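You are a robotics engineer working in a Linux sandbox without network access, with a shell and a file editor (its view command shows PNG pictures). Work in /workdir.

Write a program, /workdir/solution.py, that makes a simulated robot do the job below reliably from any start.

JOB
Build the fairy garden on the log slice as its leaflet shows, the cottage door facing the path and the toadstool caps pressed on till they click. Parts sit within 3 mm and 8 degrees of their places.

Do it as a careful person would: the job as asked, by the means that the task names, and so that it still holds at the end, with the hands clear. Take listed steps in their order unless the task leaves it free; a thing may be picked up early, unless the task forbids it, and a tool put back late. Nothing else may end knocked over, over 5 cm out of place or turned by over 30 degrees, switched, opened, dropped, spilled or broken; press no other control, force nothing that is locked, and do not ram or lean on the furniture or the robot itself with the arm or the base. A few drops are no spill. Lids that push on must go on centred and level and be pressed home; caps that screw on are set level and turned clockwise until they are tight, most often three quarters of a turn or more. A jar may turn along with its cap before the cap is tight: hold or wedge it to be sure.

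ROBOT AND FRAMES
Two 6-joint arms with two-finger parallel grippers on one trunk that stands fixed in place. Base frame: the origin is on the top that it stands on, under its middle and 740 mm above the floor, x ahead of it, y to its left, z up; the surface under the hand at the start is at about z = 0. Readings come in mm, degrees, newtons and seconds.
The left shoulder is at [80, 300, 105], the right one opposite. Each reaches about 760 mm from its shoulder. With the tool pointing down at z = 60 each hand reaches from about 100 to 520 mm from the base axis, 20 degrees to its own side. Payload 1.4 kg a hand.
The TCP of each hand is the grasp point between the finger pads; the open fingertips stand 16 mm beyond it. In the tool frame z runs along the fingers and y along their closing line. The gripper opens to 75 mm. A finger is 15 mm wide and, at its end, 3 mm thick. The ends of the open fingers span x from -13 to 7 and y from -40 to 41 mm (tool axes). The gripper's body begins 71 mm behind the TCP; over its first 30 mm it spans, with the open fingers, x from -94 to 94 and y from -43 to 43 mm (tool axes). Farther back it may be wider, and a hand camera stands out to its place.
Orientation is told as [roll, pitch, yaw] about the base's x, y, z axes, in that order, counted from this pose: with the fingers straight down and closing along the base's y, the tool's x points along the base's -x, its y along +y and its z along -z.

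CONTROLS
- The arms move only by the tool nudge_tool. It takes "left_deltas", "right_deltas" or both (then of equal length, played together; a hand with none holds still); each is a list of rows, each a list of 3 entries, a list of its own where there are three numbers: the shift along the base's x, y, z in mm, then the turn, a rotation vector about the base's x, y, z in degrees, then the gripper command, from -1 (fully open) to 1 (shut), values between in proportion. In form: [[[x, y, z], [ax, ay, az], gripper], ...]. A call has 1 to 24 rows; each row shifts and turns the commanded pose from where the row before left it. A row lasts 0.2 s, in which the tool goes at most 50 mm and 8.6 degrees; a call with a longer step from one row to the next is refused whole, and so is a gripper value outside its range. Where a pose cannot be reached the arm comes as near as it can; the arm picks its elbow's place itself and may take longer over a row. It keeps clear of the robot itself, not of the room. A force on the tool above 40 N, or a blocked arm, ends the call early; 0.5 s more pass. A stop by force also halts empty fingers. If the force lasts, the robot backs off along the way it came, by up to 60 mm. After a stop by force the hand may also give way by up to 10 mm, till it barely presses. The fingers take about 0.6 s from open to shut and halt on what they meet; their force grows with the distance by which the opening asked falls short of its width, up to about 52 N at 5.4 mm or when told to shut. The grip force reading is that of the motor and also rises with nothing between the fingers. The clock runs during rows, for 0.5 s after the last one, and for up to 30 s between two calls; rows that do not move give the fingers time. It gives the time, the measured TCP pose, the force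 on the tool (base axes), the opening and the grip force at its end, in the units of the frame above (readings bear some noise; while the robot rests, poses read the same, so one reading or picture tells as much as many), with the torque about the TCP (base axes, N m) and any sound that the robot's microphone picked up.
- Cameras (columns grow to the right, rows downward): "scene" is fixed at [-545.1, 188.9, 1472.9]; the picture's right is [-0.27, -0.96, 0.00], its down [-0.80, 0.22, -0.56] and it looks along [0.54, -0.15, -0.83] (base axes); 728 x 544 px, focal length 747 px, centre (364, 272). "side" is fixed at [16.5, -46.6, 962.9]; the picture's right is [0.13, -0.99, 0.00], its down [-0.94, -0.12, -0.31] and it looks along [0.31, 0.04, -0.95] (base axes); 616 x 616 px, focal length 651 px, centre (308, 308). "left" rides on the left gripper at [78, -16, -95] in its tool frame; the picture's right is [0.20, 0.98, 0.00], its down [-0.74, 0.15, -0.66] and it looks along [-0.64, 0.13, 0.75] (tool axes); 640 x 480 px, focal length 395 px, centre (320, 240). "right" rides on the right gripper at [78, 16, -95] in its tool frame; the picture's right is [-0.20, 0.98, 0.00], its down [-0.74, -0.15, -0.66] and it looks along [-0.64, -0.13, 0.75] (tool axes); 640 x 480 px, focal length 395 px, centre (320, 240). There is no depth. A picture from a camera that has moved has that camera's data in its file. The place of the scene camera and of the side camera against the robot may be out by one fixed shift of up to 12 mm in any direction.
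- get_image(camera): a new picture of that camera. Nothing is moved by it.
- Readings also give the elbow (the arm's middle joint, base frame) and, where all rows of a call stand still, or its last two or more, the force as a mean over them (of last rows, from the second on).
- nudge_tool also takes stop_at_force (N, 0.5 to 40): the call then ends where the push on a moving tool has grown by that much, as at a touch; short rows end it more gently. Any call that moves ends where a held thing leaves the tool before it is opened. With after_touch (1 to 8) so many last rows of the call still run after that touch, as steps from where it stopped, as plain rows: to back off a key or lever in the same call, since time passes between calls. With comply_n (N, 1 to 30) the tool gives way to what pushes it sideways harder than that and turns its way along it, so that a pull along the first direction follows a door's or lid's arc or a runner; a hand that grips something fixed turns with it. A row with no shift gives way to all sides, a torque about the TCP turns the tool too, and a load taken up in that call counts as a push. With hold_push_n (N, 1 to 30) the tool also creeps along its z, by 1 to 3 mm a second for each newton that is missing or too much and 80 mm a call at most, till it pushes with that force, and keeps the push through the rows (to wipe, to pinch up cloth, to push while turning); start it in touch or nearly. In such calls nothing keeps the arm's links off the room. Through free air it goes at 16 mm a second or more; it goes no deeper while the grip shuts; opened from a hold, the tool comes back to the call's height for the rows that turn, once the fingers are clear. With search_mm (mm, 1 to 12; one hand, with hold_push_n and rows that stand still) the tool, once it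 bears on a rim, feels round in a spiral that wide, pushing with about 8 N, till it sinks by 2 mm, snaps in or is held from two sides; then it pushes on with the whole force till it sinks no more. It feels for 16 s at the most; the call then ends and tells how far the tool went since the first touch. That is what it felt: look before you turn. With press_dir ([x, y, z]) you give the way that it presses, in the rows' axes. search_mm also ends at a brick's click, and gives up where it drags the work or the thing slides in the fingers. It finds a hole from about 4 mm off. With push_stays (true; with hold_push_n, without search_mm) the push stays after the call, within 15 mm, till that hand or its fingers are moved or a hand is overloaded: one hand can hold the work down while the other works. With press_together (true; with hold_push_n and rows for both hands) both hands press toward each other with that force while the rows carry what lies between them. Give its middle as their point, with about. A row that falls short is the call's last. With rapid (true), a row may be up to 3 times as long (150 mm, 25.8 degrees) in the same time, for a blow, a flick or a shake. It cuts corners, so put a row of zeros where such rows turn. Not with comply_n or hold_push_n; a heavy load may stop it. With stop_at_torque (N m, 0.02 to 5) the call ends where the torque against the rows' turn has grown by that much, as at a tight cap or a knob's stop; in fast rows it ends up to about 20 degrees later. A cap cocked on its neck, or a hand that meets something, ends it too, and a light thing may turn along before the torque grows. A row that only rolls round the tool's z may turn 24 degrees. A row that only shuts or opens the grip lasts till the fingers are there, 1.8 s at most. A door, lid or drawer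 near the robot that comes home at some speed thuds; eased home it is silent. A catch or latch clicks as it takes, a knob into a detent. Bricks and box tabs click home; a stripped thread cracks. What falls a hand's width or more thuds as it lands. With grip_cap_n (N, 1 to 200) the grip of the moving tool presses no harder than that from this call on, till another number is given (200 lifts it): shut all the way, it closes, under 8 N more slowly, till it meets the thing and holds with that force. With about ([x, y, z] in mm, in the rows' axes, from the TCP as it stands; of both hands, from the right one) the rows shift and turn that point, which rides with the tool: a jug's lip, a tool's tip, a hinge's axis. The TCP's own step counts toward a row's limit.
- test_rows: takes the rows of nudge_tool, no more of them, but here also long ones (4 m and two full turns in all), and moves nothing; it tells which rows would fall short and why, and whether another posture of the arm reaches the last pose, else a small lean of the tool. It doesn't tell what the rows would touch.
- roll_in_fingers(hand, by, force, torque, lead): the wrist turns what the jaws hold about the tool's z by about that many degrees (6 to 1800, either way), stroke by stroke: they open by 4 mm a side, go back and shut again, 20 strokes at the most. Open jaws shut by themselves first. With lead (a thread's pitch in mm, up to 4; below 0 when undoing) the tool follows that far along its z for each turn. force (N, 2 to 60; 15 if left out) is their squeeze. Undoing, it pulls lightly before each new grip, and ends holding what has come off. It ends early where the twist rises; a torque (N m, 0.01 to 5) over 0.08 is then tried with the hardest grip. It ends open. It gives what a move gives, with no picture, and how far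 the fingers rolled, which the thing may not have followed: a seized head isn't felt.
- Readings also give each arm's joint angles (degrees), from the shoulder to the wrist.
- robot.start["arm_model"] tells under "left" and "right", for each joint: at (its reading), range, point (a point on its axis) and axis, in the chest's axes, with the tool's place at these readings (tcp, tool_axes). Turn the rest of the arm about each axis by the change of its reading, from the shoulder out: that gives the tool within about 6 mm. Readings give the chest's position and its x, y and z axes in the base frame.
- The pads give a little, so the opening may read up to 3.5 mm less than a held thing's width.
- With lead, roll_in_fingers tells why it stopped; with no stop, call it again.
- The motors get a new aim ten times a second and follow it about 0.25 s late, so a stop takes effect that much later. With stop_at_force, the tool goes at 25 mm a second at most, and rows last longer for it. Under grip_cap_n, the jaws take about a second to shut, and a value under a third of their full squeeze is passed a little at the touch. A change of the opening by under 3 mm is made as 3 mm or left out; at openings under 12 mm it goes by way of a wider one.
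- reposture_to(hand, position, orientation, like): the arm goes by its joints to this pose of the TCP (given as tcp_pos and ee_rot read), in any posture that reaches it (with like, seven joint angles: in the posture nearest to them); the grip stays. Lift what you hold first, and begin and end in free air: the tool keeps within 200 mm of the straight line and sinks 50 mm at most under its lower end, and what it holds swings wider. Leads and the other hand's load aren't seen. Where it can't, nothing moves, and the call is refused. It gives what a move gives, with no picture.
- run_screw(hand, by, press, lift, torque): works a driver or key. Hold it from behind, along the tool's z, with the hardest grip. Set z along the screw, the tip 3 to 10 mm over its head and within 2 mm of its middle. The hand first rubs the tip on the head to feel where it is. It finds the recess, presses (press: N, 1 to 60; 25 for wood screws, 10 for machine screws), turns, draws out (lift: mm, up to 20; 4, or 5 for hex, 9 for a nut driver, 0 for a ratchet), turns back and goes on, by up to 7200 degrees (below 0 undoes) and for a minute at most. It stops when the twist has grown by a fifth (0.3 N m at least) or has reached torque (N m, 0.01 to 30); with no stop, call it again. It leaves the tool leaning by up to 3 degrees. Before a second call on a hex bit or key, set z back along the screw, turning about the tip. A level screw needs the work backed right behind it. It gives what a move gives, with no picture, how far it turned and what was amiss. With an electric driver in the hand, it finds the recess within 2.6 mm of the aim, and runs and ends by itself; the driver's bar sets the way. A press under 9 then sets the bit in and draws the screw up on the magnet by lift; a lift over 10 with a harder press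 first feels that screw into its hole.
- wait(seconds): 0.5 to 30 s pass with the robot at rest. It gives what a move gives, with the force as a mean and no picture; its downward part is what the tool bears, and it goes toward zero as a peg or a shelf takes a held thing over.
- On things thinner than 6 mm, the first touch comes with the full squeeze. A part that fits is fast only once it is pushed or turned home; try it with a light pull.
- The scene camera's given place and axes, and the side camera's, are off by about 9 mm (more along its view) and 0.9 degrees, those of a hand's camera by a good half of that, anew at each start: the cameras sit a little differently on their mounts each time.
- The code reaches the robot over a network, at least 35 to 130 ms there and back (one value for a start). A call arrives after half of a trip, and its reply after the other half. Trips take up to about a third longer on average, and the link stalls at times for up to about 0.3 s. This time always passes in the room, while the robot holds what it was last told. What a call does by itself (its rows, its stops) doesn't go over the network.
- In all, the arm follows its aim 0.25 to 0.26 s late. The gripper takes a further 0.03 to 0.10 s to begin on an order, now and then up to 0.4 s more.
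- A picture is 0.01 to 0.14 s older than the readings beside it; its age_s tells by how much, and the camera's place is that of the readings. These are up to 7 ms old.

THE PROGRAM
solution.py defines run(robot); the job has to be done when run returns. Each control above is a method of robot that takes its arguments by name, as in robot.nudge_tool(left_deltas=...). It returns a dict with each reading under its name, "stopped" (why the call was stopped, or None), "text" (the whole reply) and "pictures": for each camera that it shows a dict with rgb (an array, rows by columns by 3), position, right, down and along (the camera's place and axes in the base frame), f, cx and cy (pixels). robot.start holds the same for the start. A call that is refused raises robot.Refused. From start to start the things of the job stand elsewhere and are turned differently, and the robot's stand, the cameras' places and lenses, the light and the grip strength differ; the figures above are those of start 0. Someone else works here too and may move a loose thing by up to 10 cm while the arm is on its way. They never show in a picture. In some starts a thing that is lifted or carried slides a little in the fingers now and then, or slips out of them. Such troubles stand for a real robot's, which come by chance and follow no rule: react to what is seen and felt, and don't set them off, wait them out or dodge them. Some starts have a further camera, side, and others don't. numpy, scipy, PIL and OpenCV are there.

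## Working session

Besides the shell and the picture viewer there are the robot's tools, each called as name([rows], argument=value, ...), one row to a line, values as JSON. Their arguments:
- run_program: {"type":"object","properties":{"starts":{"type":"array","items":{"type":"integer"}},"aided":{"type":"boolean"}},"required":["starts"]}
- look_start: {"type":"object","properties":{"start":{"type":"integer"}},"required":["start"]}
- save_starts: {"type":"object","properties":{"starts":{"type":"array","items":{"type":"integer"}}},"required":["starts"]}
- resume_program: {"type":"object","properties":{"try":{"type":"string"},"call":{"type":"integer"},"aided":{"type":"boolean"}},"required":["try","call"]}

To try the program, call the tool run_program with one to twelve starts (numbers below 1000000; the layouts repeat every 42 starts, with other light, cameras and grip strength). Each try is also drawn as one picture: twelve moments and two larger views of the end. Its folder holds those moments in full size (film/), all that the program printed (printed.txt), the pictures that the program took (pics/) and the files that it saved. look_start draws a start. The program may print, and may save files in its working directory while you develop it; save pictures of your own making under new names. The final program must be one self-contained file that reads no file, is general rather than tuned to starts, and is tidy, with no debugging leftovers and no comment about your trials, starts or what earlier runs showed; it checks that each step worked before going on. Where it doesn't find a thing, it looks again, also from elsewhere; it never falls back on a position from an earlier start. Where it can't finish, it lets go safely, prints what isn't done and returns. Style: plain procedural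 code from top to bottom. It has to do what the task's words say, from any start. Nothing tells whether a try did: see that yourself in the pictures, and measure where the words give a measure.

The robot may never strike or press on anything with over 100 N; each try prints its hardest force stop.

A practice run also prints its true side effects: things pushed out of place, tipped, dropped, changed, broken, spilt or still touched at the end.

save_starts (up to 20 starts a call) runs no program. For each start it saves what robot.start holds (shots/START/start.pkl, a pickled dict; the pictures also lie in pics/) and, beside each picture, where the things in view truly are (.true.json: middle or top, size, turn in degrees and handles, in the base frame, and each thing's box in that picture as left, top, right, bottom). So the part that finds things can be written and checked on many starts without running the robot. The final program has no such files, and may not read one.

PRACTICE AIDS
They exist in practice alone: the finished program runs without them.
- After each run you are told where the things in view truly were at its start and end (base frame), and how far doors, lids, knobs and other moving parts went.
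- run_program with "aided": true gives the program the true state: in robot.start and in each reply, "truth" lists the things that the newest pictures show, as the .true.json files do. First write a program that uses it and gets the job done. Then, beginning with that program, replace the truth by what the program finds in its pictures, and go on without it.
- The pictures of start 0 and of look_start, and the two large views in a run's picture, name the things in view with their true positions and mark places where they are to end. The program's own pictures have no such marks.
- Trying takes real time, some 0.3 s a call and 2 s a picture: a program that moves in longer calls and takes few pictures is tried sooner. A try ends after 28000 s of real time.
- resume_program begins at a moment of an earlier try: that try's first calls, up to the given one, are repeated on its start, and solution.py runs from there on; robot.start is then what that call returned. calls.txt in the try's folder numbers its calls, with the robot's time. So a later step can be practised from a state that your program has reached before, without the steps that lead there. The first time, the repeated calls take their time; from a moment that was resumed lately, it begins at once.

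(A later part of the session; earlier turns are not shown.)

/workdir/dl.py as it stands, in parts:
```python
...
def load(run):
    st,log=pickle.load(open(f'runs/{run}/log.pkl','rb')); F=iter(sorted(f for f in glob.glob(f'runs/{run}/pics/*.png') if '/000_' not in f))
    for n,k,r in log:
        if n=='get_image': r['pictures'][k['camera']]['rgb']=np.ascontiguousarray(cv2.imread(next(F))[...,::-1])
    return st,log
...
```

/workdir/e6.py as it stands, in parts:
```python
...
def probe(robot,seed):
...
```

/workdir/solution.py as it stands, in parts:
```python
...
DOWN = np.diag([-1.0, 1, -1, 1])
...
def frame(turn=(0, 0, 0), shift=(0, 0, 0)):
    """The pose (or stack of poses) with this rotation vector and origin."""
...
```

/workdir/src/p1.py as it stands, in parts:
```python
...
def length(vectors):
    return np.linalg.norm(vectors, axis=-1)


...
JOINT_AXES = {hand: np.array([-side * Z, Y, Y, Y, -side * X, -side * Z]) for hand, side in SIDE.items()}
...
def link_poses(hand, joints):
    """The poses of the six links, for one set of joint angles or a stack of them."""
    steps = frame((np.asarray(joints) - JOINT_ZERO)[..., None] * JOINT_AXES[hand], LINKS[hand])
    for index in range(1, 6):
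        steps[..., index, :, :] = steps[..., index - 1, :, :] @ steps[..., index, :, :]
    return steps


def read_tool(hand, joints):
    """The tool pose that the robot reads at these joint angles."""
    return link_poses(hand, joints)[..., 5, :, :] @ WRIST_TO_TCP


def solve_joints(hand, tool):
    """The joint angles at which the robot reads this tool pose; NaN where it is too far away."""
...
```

View /workdir/start0/pics/000_scene.png

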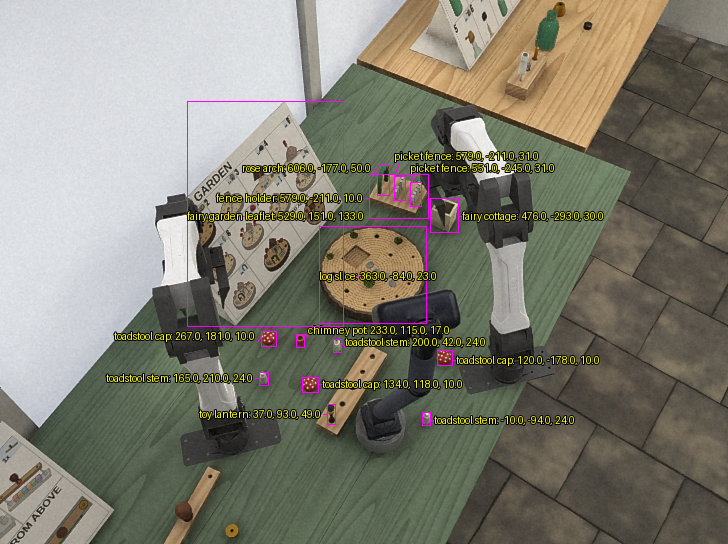

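```bash
cd /workdir; cat off2.py mock.py dl.py show.py; ls runs | tail -30; ls runs/011_start0 runs/011_start0/pics | head -60
```

```text
import time,sys,os,copy
os.environ['OPENBLAS_NUM_THREADS']='1'
for f in('p1','p1b','p2','p3','p4','p5','p6','p7','p8'):
    if os.path.exists(f'src/{f}.py'): exec(compile(open(f'src/{f}.py').read(),f'src/{f}.py','exec'))
cv2.setNumThreads(1)
np.set_printoptions(suppress=True,linewidth=200,precision=2)
from dl import *; from mont import mont
VERB=True
def say(*a):
    if VERB: print(*[np.round(x, 2).tolist() if isinstance(x, (np.ndarray, float, np.floating)) else x for x in a])
class One:
    def get_image(s,camera): return s.r
    def wait(s,seconds): return s.job['reply']
    def test_rows(s,**k): return {'text':'every row is in reach'}
def survey_job(run):
    st,log=load(run); R=One(); job=R.job=dict(robot=R,reply=st,errors={h:USUAL_ERRORS.copy() for h in HANDS},views=[],landmarks=[],things=[],sightings=[],load=None,shunned=[],asked={h:75 for h in HANDS},random=np.random.default_rng(0)); job['usual errors']={h:USUAL_ERRORS.copy() for h in HANDS}
    for n,k,r in log:
        if n=='get_image':
            R.r=r; take_view(job,k['camera'])
            if len(job['views'])==22: break
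        elif 'left_tcp_pos' in r: job['reply']=r
    for h in HANDS: find_mount(job,h)
    adjust(job)
    for v in job['views']: hide_robot(job,v)
    return job
def compare(job,run):
    T=truth0(run); A=[];Bq=[];out=[]; used=set()
    for t in job['things']:
        c=[(length(np.array(u['centre'][:2])-middle_of(t)[:2]),i) for i,u in enumerate(T) if KIND[u['name']]==t['kind']]
        if c and min(c)[0]<30: used.add(min(c)[1]); A.append((t,T[min(c)[1]]))
        else: out.append('FALSE %s %s'%(t['kind'],middle_of(t).round()))
    out+=['MISS %s %s'%(u['name'],u['centre']) for i,u in enumerate(T) if i not in used]
    if len(A)>2:
        a=np.array([middle_of(t)[:2] for t,u in A])@[1,1j]; b=np.array([u['centre'][:2] for t,u in A])@[1,1j]; r=((b-b.mean())*np.conj(a-a.mean())).sum(); r/=abs(r); e=abs((a-a.mean())*r-(b-b.mean()))
        for (t,u),x in zip(A,e):
            tilt=angle_between(t['pose'][:3,2],Z); per=KINDS[t['kind']][1]; dy=(twist(t['pose'])[2]+np.degrees(np.angle(r))-u['yaw']+per/2)%per-per/2
            if abs(tilt-u['tilt'])>10 or (per>15 and abs(dy)>4) or x>4 or abs(middle_of(t)[2]-u['centre'][2])>5: out.append('OFF %s d%.1f tilt %d/%d dyaw %d z %d'%(t['kind'],x,tilt,u['tilt'],dy,middle_of(t)[2]))
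        out.insert(0,'gauge %.1f %.2f err %.1f/%.1f'%(abs(a.mean()-b.mean()),np.degrees(np.angle(r)),np.median(e),e.max()))
    return out
def draw(job,v,things=None):
    im=v['smooth'].copy(); im[v['bins']==HIDDEN]//=2
    for t in things or job['things']:
        if view_worth(v,t['kind'],t['pose'])>0:
            for u in visible_edges(v,SHAPES[t['kind']],inverse(v['camera'])@t['pose'],scene_for(job,v,t))[1]: im[int(round(u[1])),int(round(u[0]))]=(0,255,255)
    return im
def topmap(job):
    im=np.zeros((len(MAP_X)//2+1,len(MAP_Y)//2+1,3),np.uint8)
    ix=lambda P:(np.clip(((P[:,0]-MAP_X[0])/10+.5).astype(int),0,len(im)-1),np.clip(((P[:,1]-MAP_Y[0])/10+.5).astype(int),0,im.shape[1]-1))
    im[ix(job['bare cells'])]=(0,60,0)
    C=job['clutter']; C=C[np.argsort(C[:,2])]; im[ix(C)]=cv2.applyColorMap(np.uint8(np.clip(30+C[:,2]*.6,0,255))[:,None],cv2.COLORMAP_JET)[:,0,::-1]
    for t in job['things']: im[ix(carry(t['pose'],SHAPES[t['kind']]['skin']))]=255
    im[ix(np.array([SHOULDER['left'],SHOULDER['right'],(0,0,0)]))]=(255,0,255)
    return cv2.resize(im[::-1,::-1],None,fx=3,fy=3,interpolation=0)
if __name__=='__main__':
    VERB=len(sys.argv)==2
    for s in sys.argv[1:]:
        t0=time.time(); run='011_start'+s; job=survey_job(run)
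        search(job,COUNTS); t1=time.time(); map_clutter(job)
        print(s,'%.0fs %.1fs'%(t1-t0,time.time()-t1),len(job['sightings']),len(job['clutter']),np.percentile(length(misfits_of(job)),[50,90]).round(1),compare(job,run),flush=True)
        job['robot']=None; pickle.dump(job,open(f'v/job{s}.pkl','wb'))
from off2 import *
import off2
ORDER=('cottage','roof','pot','stem','cap','lantern','fence','arch')
f=lambda p:'%s%d:%.1f'%(p['hand'][0],np.degrees(np.arcsin(-p['tool'][2,0])),p['cost']) if p['cost']<99 else 'INF'
for s in sys.argv[1:]:
    job=pickle.load(open(f'v/job{s}.pkl','rb')); job['robot']=One(); job['robot'].Refused=ValueError; job['shunned']={h:[] for h in HANDS}
    for t in job['landmarks']: t['doubt']=(5,15,15)
    map_clutter(job)
    sl=things_of(job,'slice')[0]; out=[]; t0=time.time()
    for kind in ORDER:
        loose=things_of(job,kind)
        for seat in SEATS[kind]:
            goal=place_on(sl,*seat)
            if not loose: continue
            t=loose.pop(0); t1=time.time(); o=''
            try:
                for i in range(3):
                    p=plan_move(job,t,goal); o+=' '+f(p)
                    if p['goal'] is goal: break
                    t['pose']=p['goal']; o+=' >%s'%middle_of(t).round()
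            except Setback as e: o+=' FAIL %s'%middle_of(t).round()
            if '>' in o or 'F' in o or p['cost']>2.5: out.append(kind[:4]+o+' %.0fs'%(time.time()-t1))
            forget(job,t); job['things'].append({'kind':kind,'pose':goal})
    print(s,'%.0fs'%(time.time()-t0),' | '.join(out),flush=True)
import pickle,glob,numpy as np,cv2,json
from scipy.spatial.transform import Rotation
KIND={'log slice':'slice','fairy cottage':'cottage','cottage roof':'roof','chimney pot':'pot','toy lantern':'lantern','toadstool stem':'stem','picket fence':'fence','rose arch':'arch','toadstool cap':'cap','fence holder':'fence holder','peg holder':'peg holder'}
def load(run):
    st,log=pickle.load(open(f'runs/{run}/log.pkl','rb')); F=iter(sorted(f for f in glob.glob(f'runs/{run}/pics/*.png') if '/000_' not in f))
    for n,k,r in log:
        if n=='get_image': r['pictures'][k['camera']]['rgb']=np.ascontiguousarray(cv2.imread(next(F))[...,::-1])
    return st,log
def truth0(run):
    from tr import things
    s=int(run.split('start')[1]); D={}
    st,log=pickle.load(open(f'runs/{run}/log.pkl','rb'))
    for T in [st.get('truth',[])]+[r.get('truth',[]) for n,k,r in log[:50] if n=='get_image']+[things(s%42)]:
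        for t in T:
            if t['name'] in KIND and not any(u['name']==t['name'] and np.hypot(*(np.array(u['centre'])-t['centre'])[:2])<6 for u in D.values()): D[len(D)]=t
    return list(D.values())
from off2 import *
job=pickle.load(open(f'v/job{sys.argv[1]}.pkl','rb'))
idx=[int(x) for x in sys.argv[2].split(',')] if len(sys.argv)>2 else range(len(job['views']))
mont([draw(job,job['views'][i]) for i in idx],5 if len(idx)>9 else 3 if len(idx)>4 else 2,'v/a.png',list(idx),0.55 if len(idx)>9 else 1)
002_start1
005_start23
006_start4
006_start6
007_start4
008_start6
009_start6
010_start4
010_start5
010_start6
010_start7
011_start0
011_start1
011_start14
011_start17
011_start19
011_start2
011_start21
011_start24
011_start3
011_start30
011_start34
011_start4
012_start3
012_start4
013_start3
013_start45
runs/011_start0:
calls.txt
film
film.png
log.pkl
pics
printed.txt
say.txt
solution.py

runs/011_start0/pics:
000_left.json
000_left.png
000_right.json
000_right.png
000_scene.json
000_scene.png
000_side.json
000_side.png
008_left.json
008_left.png
010_left.json
010_left.png
013_left.json
013_left.png
015_left.json
015_left.png
018_left.json
018_left.png
020_left.json
020_left.png
022_left.json
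022_left.png
025_left.json
025_left.png
027_left.json
027_left.png
029_left.json
029_left.png
032_left.json
032_left.png
036_right.json
036_right.png
038_right.json
038_right.png
041_right.json
041_right.png
043_right.json
043_right.png
046_right.json
046_right.png
048_right.json
048_right.png
050_right.json
050_right.png
053_right.json
053_right.png
055_right.json
055_right.png
057_right.json
```

```bash
cd /workdir; cat runs/010_start4/say.txt | cut -c1-260 | tail -50; grep -n "press\|def " runs/010_start4/solution.py | tail -40
```

```text
up 186.1 [  3.9   1.1 -10.1] [-0.1  0.6  0.1] [-4.1, -3.0, 2.0] []
lin 3 [ 0.4 -0.5 -0.1] [-0.1 -0.1 -0.3] [1.9, 0.5, -0.4] None
touch 191.3 [ 0.6 -2.7  2.8] [-0.  -0.2 -0.1] [3.4, 2.7, 1.1] ["stopped in row 2 (right hand): the force on the tool changed by as much as was asked; the commanded pose now lies on the row's line, as far along as the tool got"]
search 196.6 [ 0.9 -1.3 -8.4] [ 1.2 -0.5 -0.7] [2.6, 1.9, 0.7] ['the right tool went since the first touch: [0.5, 2.4, -7.2]', 'stopped in row 3 (right hand): it sank and bears again, or is held from two sides; the commanded pose is now the measured one']
still 198.2 [ 0.9 -1.3 -8.7] [ 1.1 -0.5 -0.5] [1.7, 0.9, -0.1] []
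up 200.1 [ 0.  -1.7 10.8] [ 1.  -0.4 -0.5] [-1.2, -0.6, -1.2] []
lin 3 [-0.7  0.1 -0.8] [-0.2  0.2  0.1] [4.1, 1.9, 0.8] None
touch 204.7 [-2.3  1.2  0.7] [-0. -0. -0.] [1.1, 0.8, 0.3] ["stopped in row 3 (right hand): the force on the tool changed by as much as was asked; the commanded pose now lies on the row's line, as far along as the tool got"]
search 223.2 [ -0.3   1.6 -11.3] [ 0.7 -1.1 -0.3] [-0.6, -0.7, 9.2] ['the right tool went since the first touch: [0.7, 0.6, -0.1]']
still 224.8 [ -0.2   1.7 -11.3] [ 0.7 -1.1 -0.3] [-1.4, -2.0, 9.5] []
up 226.6 [ 0.7  3.2 -9.9] [-0.2  0.2  0.1] [-2.0, -2.4, 0.8] []
lin 3 [-0.6  1.1 -2.1] [-0.3  0.3 -0.2] [-3.2, -2.3, -2.2] None
touch 231.4 [-0.5  0.5  0.4] [-0.4  0.4 -0.2] [-0.6, -0.3, -1.4] ["stopped in row 2 (right hand): the force on the tool changed by as much as was asked; the commanded pose now lies on the row's line, as far along as the tool got"]
search 249.7 [  1.4   2.4 -11.9] [ 0.5 -0.1 -0.3] [-3.1, -3.2, 8.1] ['the right tool went since the first touch: [0.9, 0.9, -0.1]']
still 251.2 [  1.5   2.4 -11.8] [ 0.5 -0.2 -0.3] [-2.1, -1.5, 8.4] []
unload 252.1 [  2.3   2.8 -11.3] [ 0.1  0.4 -0.2] [-3.5, -2.9, 5.4] []
unload 253.1 [ 3.4  2.7 -9.9] [-0.1  0.5 -0.2] [0.6, -0.4, 6.0] []
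unload 254.0 [  3.7   3.  -10.2] [-0.6  0.9 -0.2] [-5.1, -2.9, 1.7] []
open 255.4 [  7.7   6.2 -14.2] [0.2 0.1 0.4] [-1.6, -0.8, -0.2] []
lin 0 [ 2.3  2.6 -4.4] [0.1 0.1 0.5] [-1.6, -1.7, -0.8] None
[([351.0, 27.0, 23.0], -84.0, 0, [0.0, 45.0]), ([403.0, 33.0, 99.0], 96.0, 0, [80.0, 118.0])]
===== chimney pot 0 20 [403.44618673  31.19493714 153.        ]
lin 1 [-0.2  0.1 -0.4] [0.3 0.  0. ] [0.2, 0.5, 0.4] None
lin 0 [ 0.2  0.7 -3.1] [ 0.   0.1 -0.3] [-0.1, 0.0, 0.0] None
lin 2 [0.3 0.3 0. ] [ 0.1 -0.1 -0.3] [1.2, 0.1, 1.8] None
touch 284.7 [ 2.7 -0.4 -0.4] [ 0.2  0.1 -0.3] [-0.2, 0.4, 1.0] ["stopped in row 3 (left hand): the force on the tool changed by as much as was asked; the commanded pose now lies on the row's line, as far along as the tool got"]
search 302.9 [ 0.6 -2.9 -6.1] [-2.4 -4.7 -0.1] [-1.5, 2.0, 8.6] ['the left tool went since the first touch: [-0.5, -1.0, -0.4]']
still 304.5 [ 0.6 -2.9 -6.1] [-2.4 -4.7 -0.1] [-1.9, 1.1, 8.5] []
up 306.3 [ 1.4 -3.4 -5.2] [-1.1 -2.9 -0.1] [0.4, 1.9, 2.3] []
lin 3 [0.7 1.2 3.3] [-0.2 -0.3  0.3] [-3.1, 1.7, -2.5] None
touch 311.1 [ 0.7 -2.9  6.2] [-0.2 -0.3  0.2] [0.0, 0.1, 0.2] ["stopped in row 3 (left hand): the force on the tool changed by as much as was asked; the commanded pose now lies on the row's line, as far along as the tool got"]
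search 329.6 [-1.6 -6.2 -5.9] [-2.2 -6.   0.7] [0.6, 1.8, 8.7] ['the left tool went since the first touch: [-0.2, -2.7, 0.0]']
still 331.2 [-1.6 -6.4 -6. ] [-2.1 -6.1  0.7] [0.1, 1.9, 8.5] []
up 333.0 [-7.6 -5.8 -3.6] [-0.6 -3.6  0.4] [0.6, 1.1, 2.0] []
lin 3 [0.8 0.7 0.3] [ 0.1 -0.2  0.3] [2.0, -1.4, 0.3] None
touch 338.1 [-2.   2.4  3.4] [ 0.1 -0.2  0.3] [-1.0, 0.1, -0.4] ["stopped in row 2 (left hand): the force on the tool changed by as much as was asked; the commanded pose now lies on the row's line, as far along as the tool got"]
search 356.9 [ -3.5  -0.5 -15.5] [-1.6 -6.5  1. ] [1.2, 1.3, 8.4] ['the left tool went since the first touch: [-0.3, -0.7, 0.0]']
still 358.5 [ -3.5  -0.6 -15.6] [-1.6 -6.5  1. ] [1.5, 1.8, 8.7] []
up 360.5 [-12.6  -1.5 -13.4] [-0.5 -3.2  0.5] [-1.1, 2.3, 0.8] []
lin 3 [ 1.2  0.4 -1.6] [-0.  -0.1 -0.1] [2.7, -2.3, 1.5] None
touch 365.7 [-0.5  0.1  0.6] [ 0.1  0.  -0.3] [-0.8, -0.8, -0.4] ["stopped in row 2 (left hand): the force on the tool changed by as much as was asked; the commanded pose now lies on the row's line, as far along as the tool got"]
search 384.5 [ -1.   -2.8 -15.9] [-0.5 -2.8  0.1] [-0.1, 2.6, 10.5] ['the left tool went since the first touch: [0.1, -1.1, -0.1]']
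still 386.1 [ -0.9  -2.9 -15.9] [-0.4 -2.8  0. ] [-0.7, 2.3, 9.5] []
unload 387.0 [ -0.7  -3.3 -15.5] [-0.1 -2.4  0. ] [-2.0, 2.9, 5.1] []
unload 387.8 [ -0.4  -3.8 -14.9] [ 0.2 -2.   0. ] [-1.2, 2.0, 4.6] []
unload 388.6 [ -0.   -4.1 -14.5] [ 0.4 -1.7  0. ] [-1.7, 1.4, 2.2] []
unload 389.5 [ -0.2  -5.2 -14.4] [ 0.5 -1.5  0.1] [-1.0, 0.8, 1.3] []
open 390.9 [ -0.3  -6.7 -17.8] [ 0.5 -1.1 -0.1] [-0.1, 0.8, 0.9] []
lin 0 [-3.  -4.9 -4.8] [-0.5  0.6 -0. ] [-1.5, 0.9, -1.2] None
[([351.0, 27.0, 23.0], -84.0, 0, [0.0, 45.0]), ([404.0, 31.0, 125.0], -99.0, 0, [108.0, 142.0])]
5:def R2ee(R): return Rot.from_matrix(R@R0.T).as_euler('xyz',degrees=True)
6:def rv(v): return Rot.from_rotvec(np.radians(v)).as_matrix()
7:def vr(R): return np.degrees(Rot.from_matrix(R).as_rotvec())
10:def init(robot):
12:def pose(h): return np.array(G.last[h+'_tcp_pos']),ee2R(G.last[h+'_ee_rot'])
13:def call(name,**kw):
18:def rel(h,dp,dr=(0,0,0),grip=None,step=30,rstep=7,still=0,**kw):
27:def goto(h,p,R,**kw):
30:def show(h,tag=''):
33:def snap(c): return call('get_image',camera=c)
34:def save(): pickle.dump((G.robot.start,G.log),open('log.pkl','wb'))
37:def Rx(a): c,s=np.cos(a),np.sin(a); return np.array([[1,0,0],[0,c,-s],[0,s,c]])
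38:def Ry(a): c,s=np.cos(a),np.sin(a); return np.array([[c,0,s],[0,1,0],[-s,0,c]])
39:def Rz(a): c,s=np.cos(a),np.sin(a); return np.array([[c,-s,0],[s,c,0],[0,0,1]])
41:def fk(h,q):
49:def ik(h,p,R):
61:def ok(h,p,R,m=2):
63:def qof(r,h): q=r[h+'_joint angles']; return np.array(q[:2]+q[3:])
64:def jgoto(h,p,R,grip=None,still=1):
76:def say(*a):
78:def tool(az,lean=0,roll=0,side=0): return rv([0,0,az])@rv([side,-lean,0])@rv([0,0,roll])@R0
79:def azim(h,p): return np.degrees(np.arctan2(p[1]-300*SG[h],p[0]-60))
80:def chain(h,q):
90:def grav(A,O,p,R):
93:def model(h,q,y,HE):
98:def qr(r,h): return ik(h,np.array(r[h+'_tcp_pos']),ee2R(r[h+'_ee_rot']))
101:def tp(h):
103:def inv(h,p,R):
110:def tgo(h,p,R,grip=None): jgoto(h,*inv(h,p,R),grip=grip)
111:def lin(h,p,R,tol=.5,n=5,**kw):
117:def grip(h,w,**kw): return rel(h,[0,0,0],grip=1-w/37.5,still=2,**kw)
118:def best(h,p,yaws,lean):
124:def tgt(S,xy,z,yaw): 
126:def extra(r): return [l for l in r['text'].split('\n') if not l.startswith(('left_','right_','chest','time_s','left joints','right joints'))]
127:def probe(robot,seed):
146:def run(robot):
177:        def high(p,R):
184:        def rep(tag,r): say(tag,r['time_s'],(tp(h)[0]-P).round(1),vr(tp(h)[1]@R2.T).round(1),r[h+'_contact_force'],extra(r))
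188:            rep('search',call('nudge_tool',**{h+'_deltas':[[[0,0,0],[0,0,0],1]]*3},hold_push_n=fm,search_mm=5,press_dir=[0,0,-1]))
190:            if 'cap' in name: rep('push',call('nudge_tool',**{h+'_deltas':[[[0,0,0],[0,0,0],1]]*12},hold_push_n=30,press_dir=[0,0,-1]))
```

```bash
cd /workdir; grep -n -A16 "== toadstool cap" runs/010_start{4,6}/say.txt | cut -d- -f2- | cut -c1-230 | head -50; sed -n 127,145p runs/010_start4/solution.py
cat > stiff.py <<'E'
from off2 import *
def rp(r,h): return frame(Rotation.from_euler("xyz", r[h+"_ee_rot"], degrees=True).as_rotvec(degrees=True), r[h+"_tcp_pos"])@DOWN
for s in (5,7):
    L=pickle.load(open(f'runs/010_start{s}/probe.pkl','rb'))
    print(type(L),len(L)); 
    log=L[1] if isinstance(L,tuple) else L
    print(type(log[0]), [type(x) for x in log[0]])
E
python stiff.py
```

```text
runs/010_start6/say.txt:28:===== toadstool cap 0 10 [339.08111095 123.61882484  92.        ]
29-lin 2 [ 0.7 -0.  -0.5] [ 0.2  0.  -0.1] [0.8, 0.1, 0.5] None
30-lin 0 [-0.9  0.  -2.5] [ 0.1 -0.1 -0.1] [-0.5, -0.3, -0.7] None
31-lin 3 [ 0.6  0.1 -0.3] [0.1 0.1 0. ] [-0.4, 0.0, 0.0] None
32-touch 150.0 [ 3.  -0.4 -0. ] [-0.1 -0.2 -0.1] [1.6, -1.6, 0.7] ["stopped in row 6 (left hand): the force on the tool changed by as much as was asked; the commanded pose now lies on the row's line, as far along as the tool got"]
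33-search 167.1 [ 2.5  2.8 -1.4] [-3.2 -3.4 -0. ] [-0.1, -0.9, 7.1] ['the left tool went since the first touch: [-0.9, 1.3, 0.4]']
34-push 170.1 [ 2.8  2.2 -9. ] [-4.6 -5.2 -0.1] [-4.3, 2.3, 26.4] []
35-still 171.5 [ 3.   2.1 -9. ] [-4.7 -5.3 -0.1] [-3.5, 2.1, 26.4] []
36-unload 172.3 [ 4.1  1.9 -5.1] [-4.8 -5.4 -0.1] [-2.9, 1.6, 22.4] []
37-unload 173.0 [ 4.3  1.9 -4.2] [-4.5 -5.  -0.1] [-3.5, 0.9, 16.4] []
38-unload 173.8 [ 4.2  1.7 -3.7] [-3.9 -4.1 -0.1] [-1.6, 0.4, 10.7] []
39-unload 174.5 [ 2.1  3.2 -2.9] [-3.5 -3.3 -0.1] [-0.4, -0.2, 5.5] []
40-unload 175.3 [-2.3  6.4 -1.9] [-2.4 -1.9 -0.1] [0.1, 0.2, 2.5] []
41-unload 176.0 [-3.1  7.2 -2.1] [-2.2 -1.5  0. ] [-0.7, 1.6, 2.4] []
42-unload 176.8 [-3.9  7.6 -1.8] [-1.9 -1.2  0. ] [-1.1, -0.3, 2.1] []
43-unload 177.5 [-6.5  9.6 -2.7] [-1.3 -0.4  0.1] [-0.4, 0.2, 0.2] []
44-open 178.9 [-5.6 11.1 -2.7] [-0.8 -0.6  0.2] [0.3, 0.4, -0.2] []
-
runs/010_start6/say.txt:59:===== toadstool cap 1 10 [392.81836419 109.45945996  92.        ]
60-lin 1 [ 0.2 -0.1  0.2] [-0.1  0.1  0.1] [0.4, 0.2, -0.1] None
61-lin 0 [-2.1  0.7 -5.4] [-0.1  0.8  0.1] [0.0, -0.8, -1.1] None
62-lin 1 [-0.2 -0.1 -0.3] [-0.1  0.2  0.1] [0.1, 0.3, -0.4] None
63-touch 252.3 [-0.8  0.6 -7. ] [-0.   0.3 -0. ] [-1.3, 0.9, -0.8] ["stopped in row 8 (left hand): the force on the tool changed by as much as was asked; the commanded pose now lies on the row's line, as far along as the tool got"
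64-search 269.7 [-1.7  2.8 -9.1] [-2.2 -2.3 -0.2] [-1.1, -0.2, 7.7] ['the left tool went since the first touch: [-1.4, 0.9, -0.3]']
65-push 272.7 [ -1.7   2.5 -13.9] [-3.5 -4.2 -0.2] [-4.6, 0.9, 26.4] ['heard: snap']
66-still 274.1 [ -1.6   2.5 -13.9] [-3.5 -4.2 -0.2] [-3.4, 0.8, 25.2] []
67-unload 274.8 [ -1.4   2.6 -12.2] [-3.5 -4.2 -0.2] [-5.1, 1.6, 20.0] []
68-unload 275.6 [ -1.3   2.3 -11.6] [-3.1 -3.6 -0.2] [-5.1, 2.0, 16.8] []
69-unload 276.3 [ -1.1   2.6 -11. ] [-2.8 -3.2 -0.1] [-2.2, 0.9, 9.8] []
70-unload 277.1 [ -1.1   2.7 -10.5] [-2.5 -2.7 -0.1] [-2.1, 1.2, 7.3] []
71-unload 277.8 [-1.1  3.  -9.9] [-2.2 -2.3 -0.2] [-1.5, 0.9, 5.1] []
72-unload 278.6 [-1.5  3.3 -9.4] [-2.  -1.8 -0.1] [-0.9, 0.3, 1.4] []
73-open 279.9 [ -4.3   6.3 -17. ] [-0.6 -0.  -0.2] [0.6, -0.7, -0.2] []
74-lin 0 [-0.5  3.6 -1. ] [0.6 0.2 0.2] [0.8, 0.6, 0.3] None
75-[([332.0, 40.0, 23.0], -90.0, 0, [0.0, 45.0]), ([339.0, 124.0, 77.0], -157.0, 0, [67.0, 86.0]), ([392.0, 110.0, 76.0], -92.0, 0, [66.0, 85.0]), ([156.0, 172.0, 10.0], -96.0, 0, [0.0, 19.0])]
def probe(robot,seed):
    rng=np.random.default_rng(seed); D=[]; t0=time.time()
    for k in range(260):
        h=('left','right')[k%2]
        while True:
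            m=k%3
            if m==0: a=rng.uniform(-150,100)*SG[h]; r=rng.uniform(60,220); p=np.array([60+r*np.cos(np.radians(a)),300*SG[h]+r*np.sin(np.radians(a)),rng.uniform(15,200)])
            elif m==1: p=np.array([rng.uniform(-150,140),rng.uniform(-60,150)*SG[h],rng.uniform(15,200)])
            else: p=np.array([rng.uniform(-100,350),rng.uniform(-330,0)*SG[h],rng.uniform(15,250)])
            R=tool(azim(h,p),rng.uniform(-35,50),rng.uniform(-115,115),rng.uniform(-25,25))
            if ok(h,p,R): break
        pc,Rc=pose(h); q0=ik(h,pc,Rc); q1=ik(h,p,R); rows=[]; Q=[]
        for t in 1-(1-np.arange(1,25)/24)**1.6:
            q=q0+(q1-q0)*t; a,A=fk(h,q); rows.append([list(a-pc),list(vr(A@Rc.T)),-1]); pc,Rc=a,A; Q.append(q)
        try: r=robot.test_rows(**{h+'_deltas':rows})
        except robot.Refused as e: say(e); continue
        o='left' if h=='right' else 'right'
        D.append((h,np.array(Q),r['text'],qr(G.last,o)))
    say('probe time',time.time()-t0); pickle.dump(D,open('probe.pkl','wb'))
<class 'list'> 260
<class 'tuple'> [<class 'str'>, <class 'numpy.ndarray'>, <class 'str'>, <class 'numpy.ndarray'>]
<class 'list'> 260
<class 'tuple'> [<class 'str'>, <class 'numpy.ndarray'>, <class 'str'>, <class 'numpy.ndarray'>]
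```

```bash
cd /workdir; cat > stiff.py <<'E'
from off2 import *
def rp(r,h): return frame(Rotation.from_euler("xyz", r[h+"_ee_rot"], degrees=True).as_rotvec(degrees=True), r[h+"_tcp_pos"])@DOWN
def tau(h,q,r):
    L=link_poses(h,q); ax=(L[:,:3,:3]@JOINT_AXES[h][...,None])[...,0]; p=read_tool(h,q)[:3,3]
    return np.cross(ax,(p-L[:,:3,3])/1000)@np.array(r[h+'_contact_force'])+ax@np.array(r[h+'_torque'])
A=[];B=[]
for s in (4,6):
    st,log=pickle.load(open(f'runs/010_start{s}/log.pkl','rb'))
    prev=None; cmd={}
    for e in log:
        n,k,r=e[0],e[1],e[2]
        if n!='nudge_tool' or not isinstance(r,dict): continue
        h='left' if 'left_deltas' in k else 'right'
        if prev is not None and prev[0]==h and set(k)=={h+'_deltas'} and not r['stopped'] and prev[1][h+'_contact_force'][2]>6:
            rows=k[h+'_deltas']; d=np.sum([x[0] for x in rows],0); t=np.sum([x[1] for x in rows],0)
            r0=prev[1]; q0=solve_joints(h,rp(r0,h)); q1=solve_joints(h,rp(r,h))
            if length(d)<12 and length(d)>1:
                T=rp(r0,h); T[2,3]-=r0[h+'_contact_force'][2]/.55; T1=frame(t)@T; T1[:3,3]=T[:3,3]+d
                dq=solve_joints(h,T1)-solve_joints(h,T)-(q1-q0); dt=tau(h,q1,r)-tau(h,q0,r0)
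                A.append(dq);B.append(dt); print(h,d.round(1),dq.round(2),dt.round(2))
        prev=(h,r)
A=np.array(A);B=np.array(B); print((A*B).sum(0)/(B*B).sum(0), [np.corrcoef(A[:,i],B[:,i])[0,1].round(2) for i in range(6)])
E
python stiff.py | tail -25
```

```text
right [ 0.5  0.2 -5.5] [-0.02  0.45  0.33 -0.24 -0.06 -0.47] [ 0.45  0.09  0.9   1.06 -0.17  0.19]
right [-2.2 -2.3 -5.7] [-0.19  0.24  0.59  0.2  -0.22 -0.04] [-0.11  0.24  0.78  0.79  0.1   0.14]
right [0.  0.  7.6] [ 0.01 -0.63 -0.51  0.64  0.02  0.07] [ 0.44  1.31  1.15  0.53 -0.11  0.08]
right [0.  0.  8.4] [ 0.05 -1.11  0.22  0.16  0.08  0.17] [-0.07  1.14  0.98  0.37  0.07  0.06]
left [0.  0.  9.5] [-0.03 -0.47 -1.26  1.23 -0.01 -0.03] [ 0.1   1.69  1.48  0.44 -0.02  0.04]
left [0.  0.  8.6] [ 0.07 -0.46 -1.37  1.72  0.11  0.07] [-0.11  2.02  1.71  0.09  0.04 -0.  ]
left [ 0.  0. 10.] [ 0.09 -0.65 -0.77  1.61  0.04  0.08] [ 0.01  1.13  0.8  -0.14  0.01  0.01]
left [ 0.  0. 10.] [ 0.   -1.08 -0.88  1.46 -0.03  0.01] [ 0.27  1.84  1.72  0.23 -0.14  0.08]
left [ 0.  0. 10.] [-0.03 -1.49 -0.4   0.79  0.02 -0.  ] [-0.15  1.66  1.03 -0.32  0.08 -0.08]
left [ 0.  0. 10.] [ 0.06 -0.64 -1.32  1.05  0.06  0.08] [-0.08  1.65  1.12 -0.14  0.03  0.03]
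left [0.  0.  7.3] [ 0.07 -0.46 -0.97  1.22  0.11  0.07] [ 0.1   1.61  1.22  0.07 -0.09  0.01]
left [ 0.  0. 10.] [ 0.03 -0.68 -1.03  1.61  0.    0.03] [ 0.02  1.84  1.87  0.52 -0.02  0.05]
left [ 0.  0. 10.] [-0.05 -1.2  -0.52  1.02 -0.06 -0.04] [-0.1   1.12  0.94  0.15  0.08 -0.05]
left [ 0.  0. 10.] [ 0.05 -0.9  -0.9   1.31 -0.02  0.06] [-0.2   2.44  1.08 -0.58  0.09 -0.02]
left [0.  0.  9.8] [-0.   -0.88 -0.91  1.19 -0.04  0.01] [-0.14  0.93  0.73  0.11  0.05  0.01]
left [0.  0.  7.3] [ 0.02 -0.65 -0.61  0.75  0.    0.13] [ 0.    0.74  0.38 -0.15 -0.01 -0.02]
right [0.  0.  9.1] [ 0.03 -0.37 -1.53  1.9   0.01  0.03] [ 0.06  2.72  2.34  0.15 -0.05 -0.02]
[ 0.01 -0.42 -0.6   0.41 -0.12 -0.89] [np.float64(0.01), np.float64(-0.41), np.float64(-0.59), np.float64(-0.51), np.float64(-0.13), np.float64(-0.57)]
```

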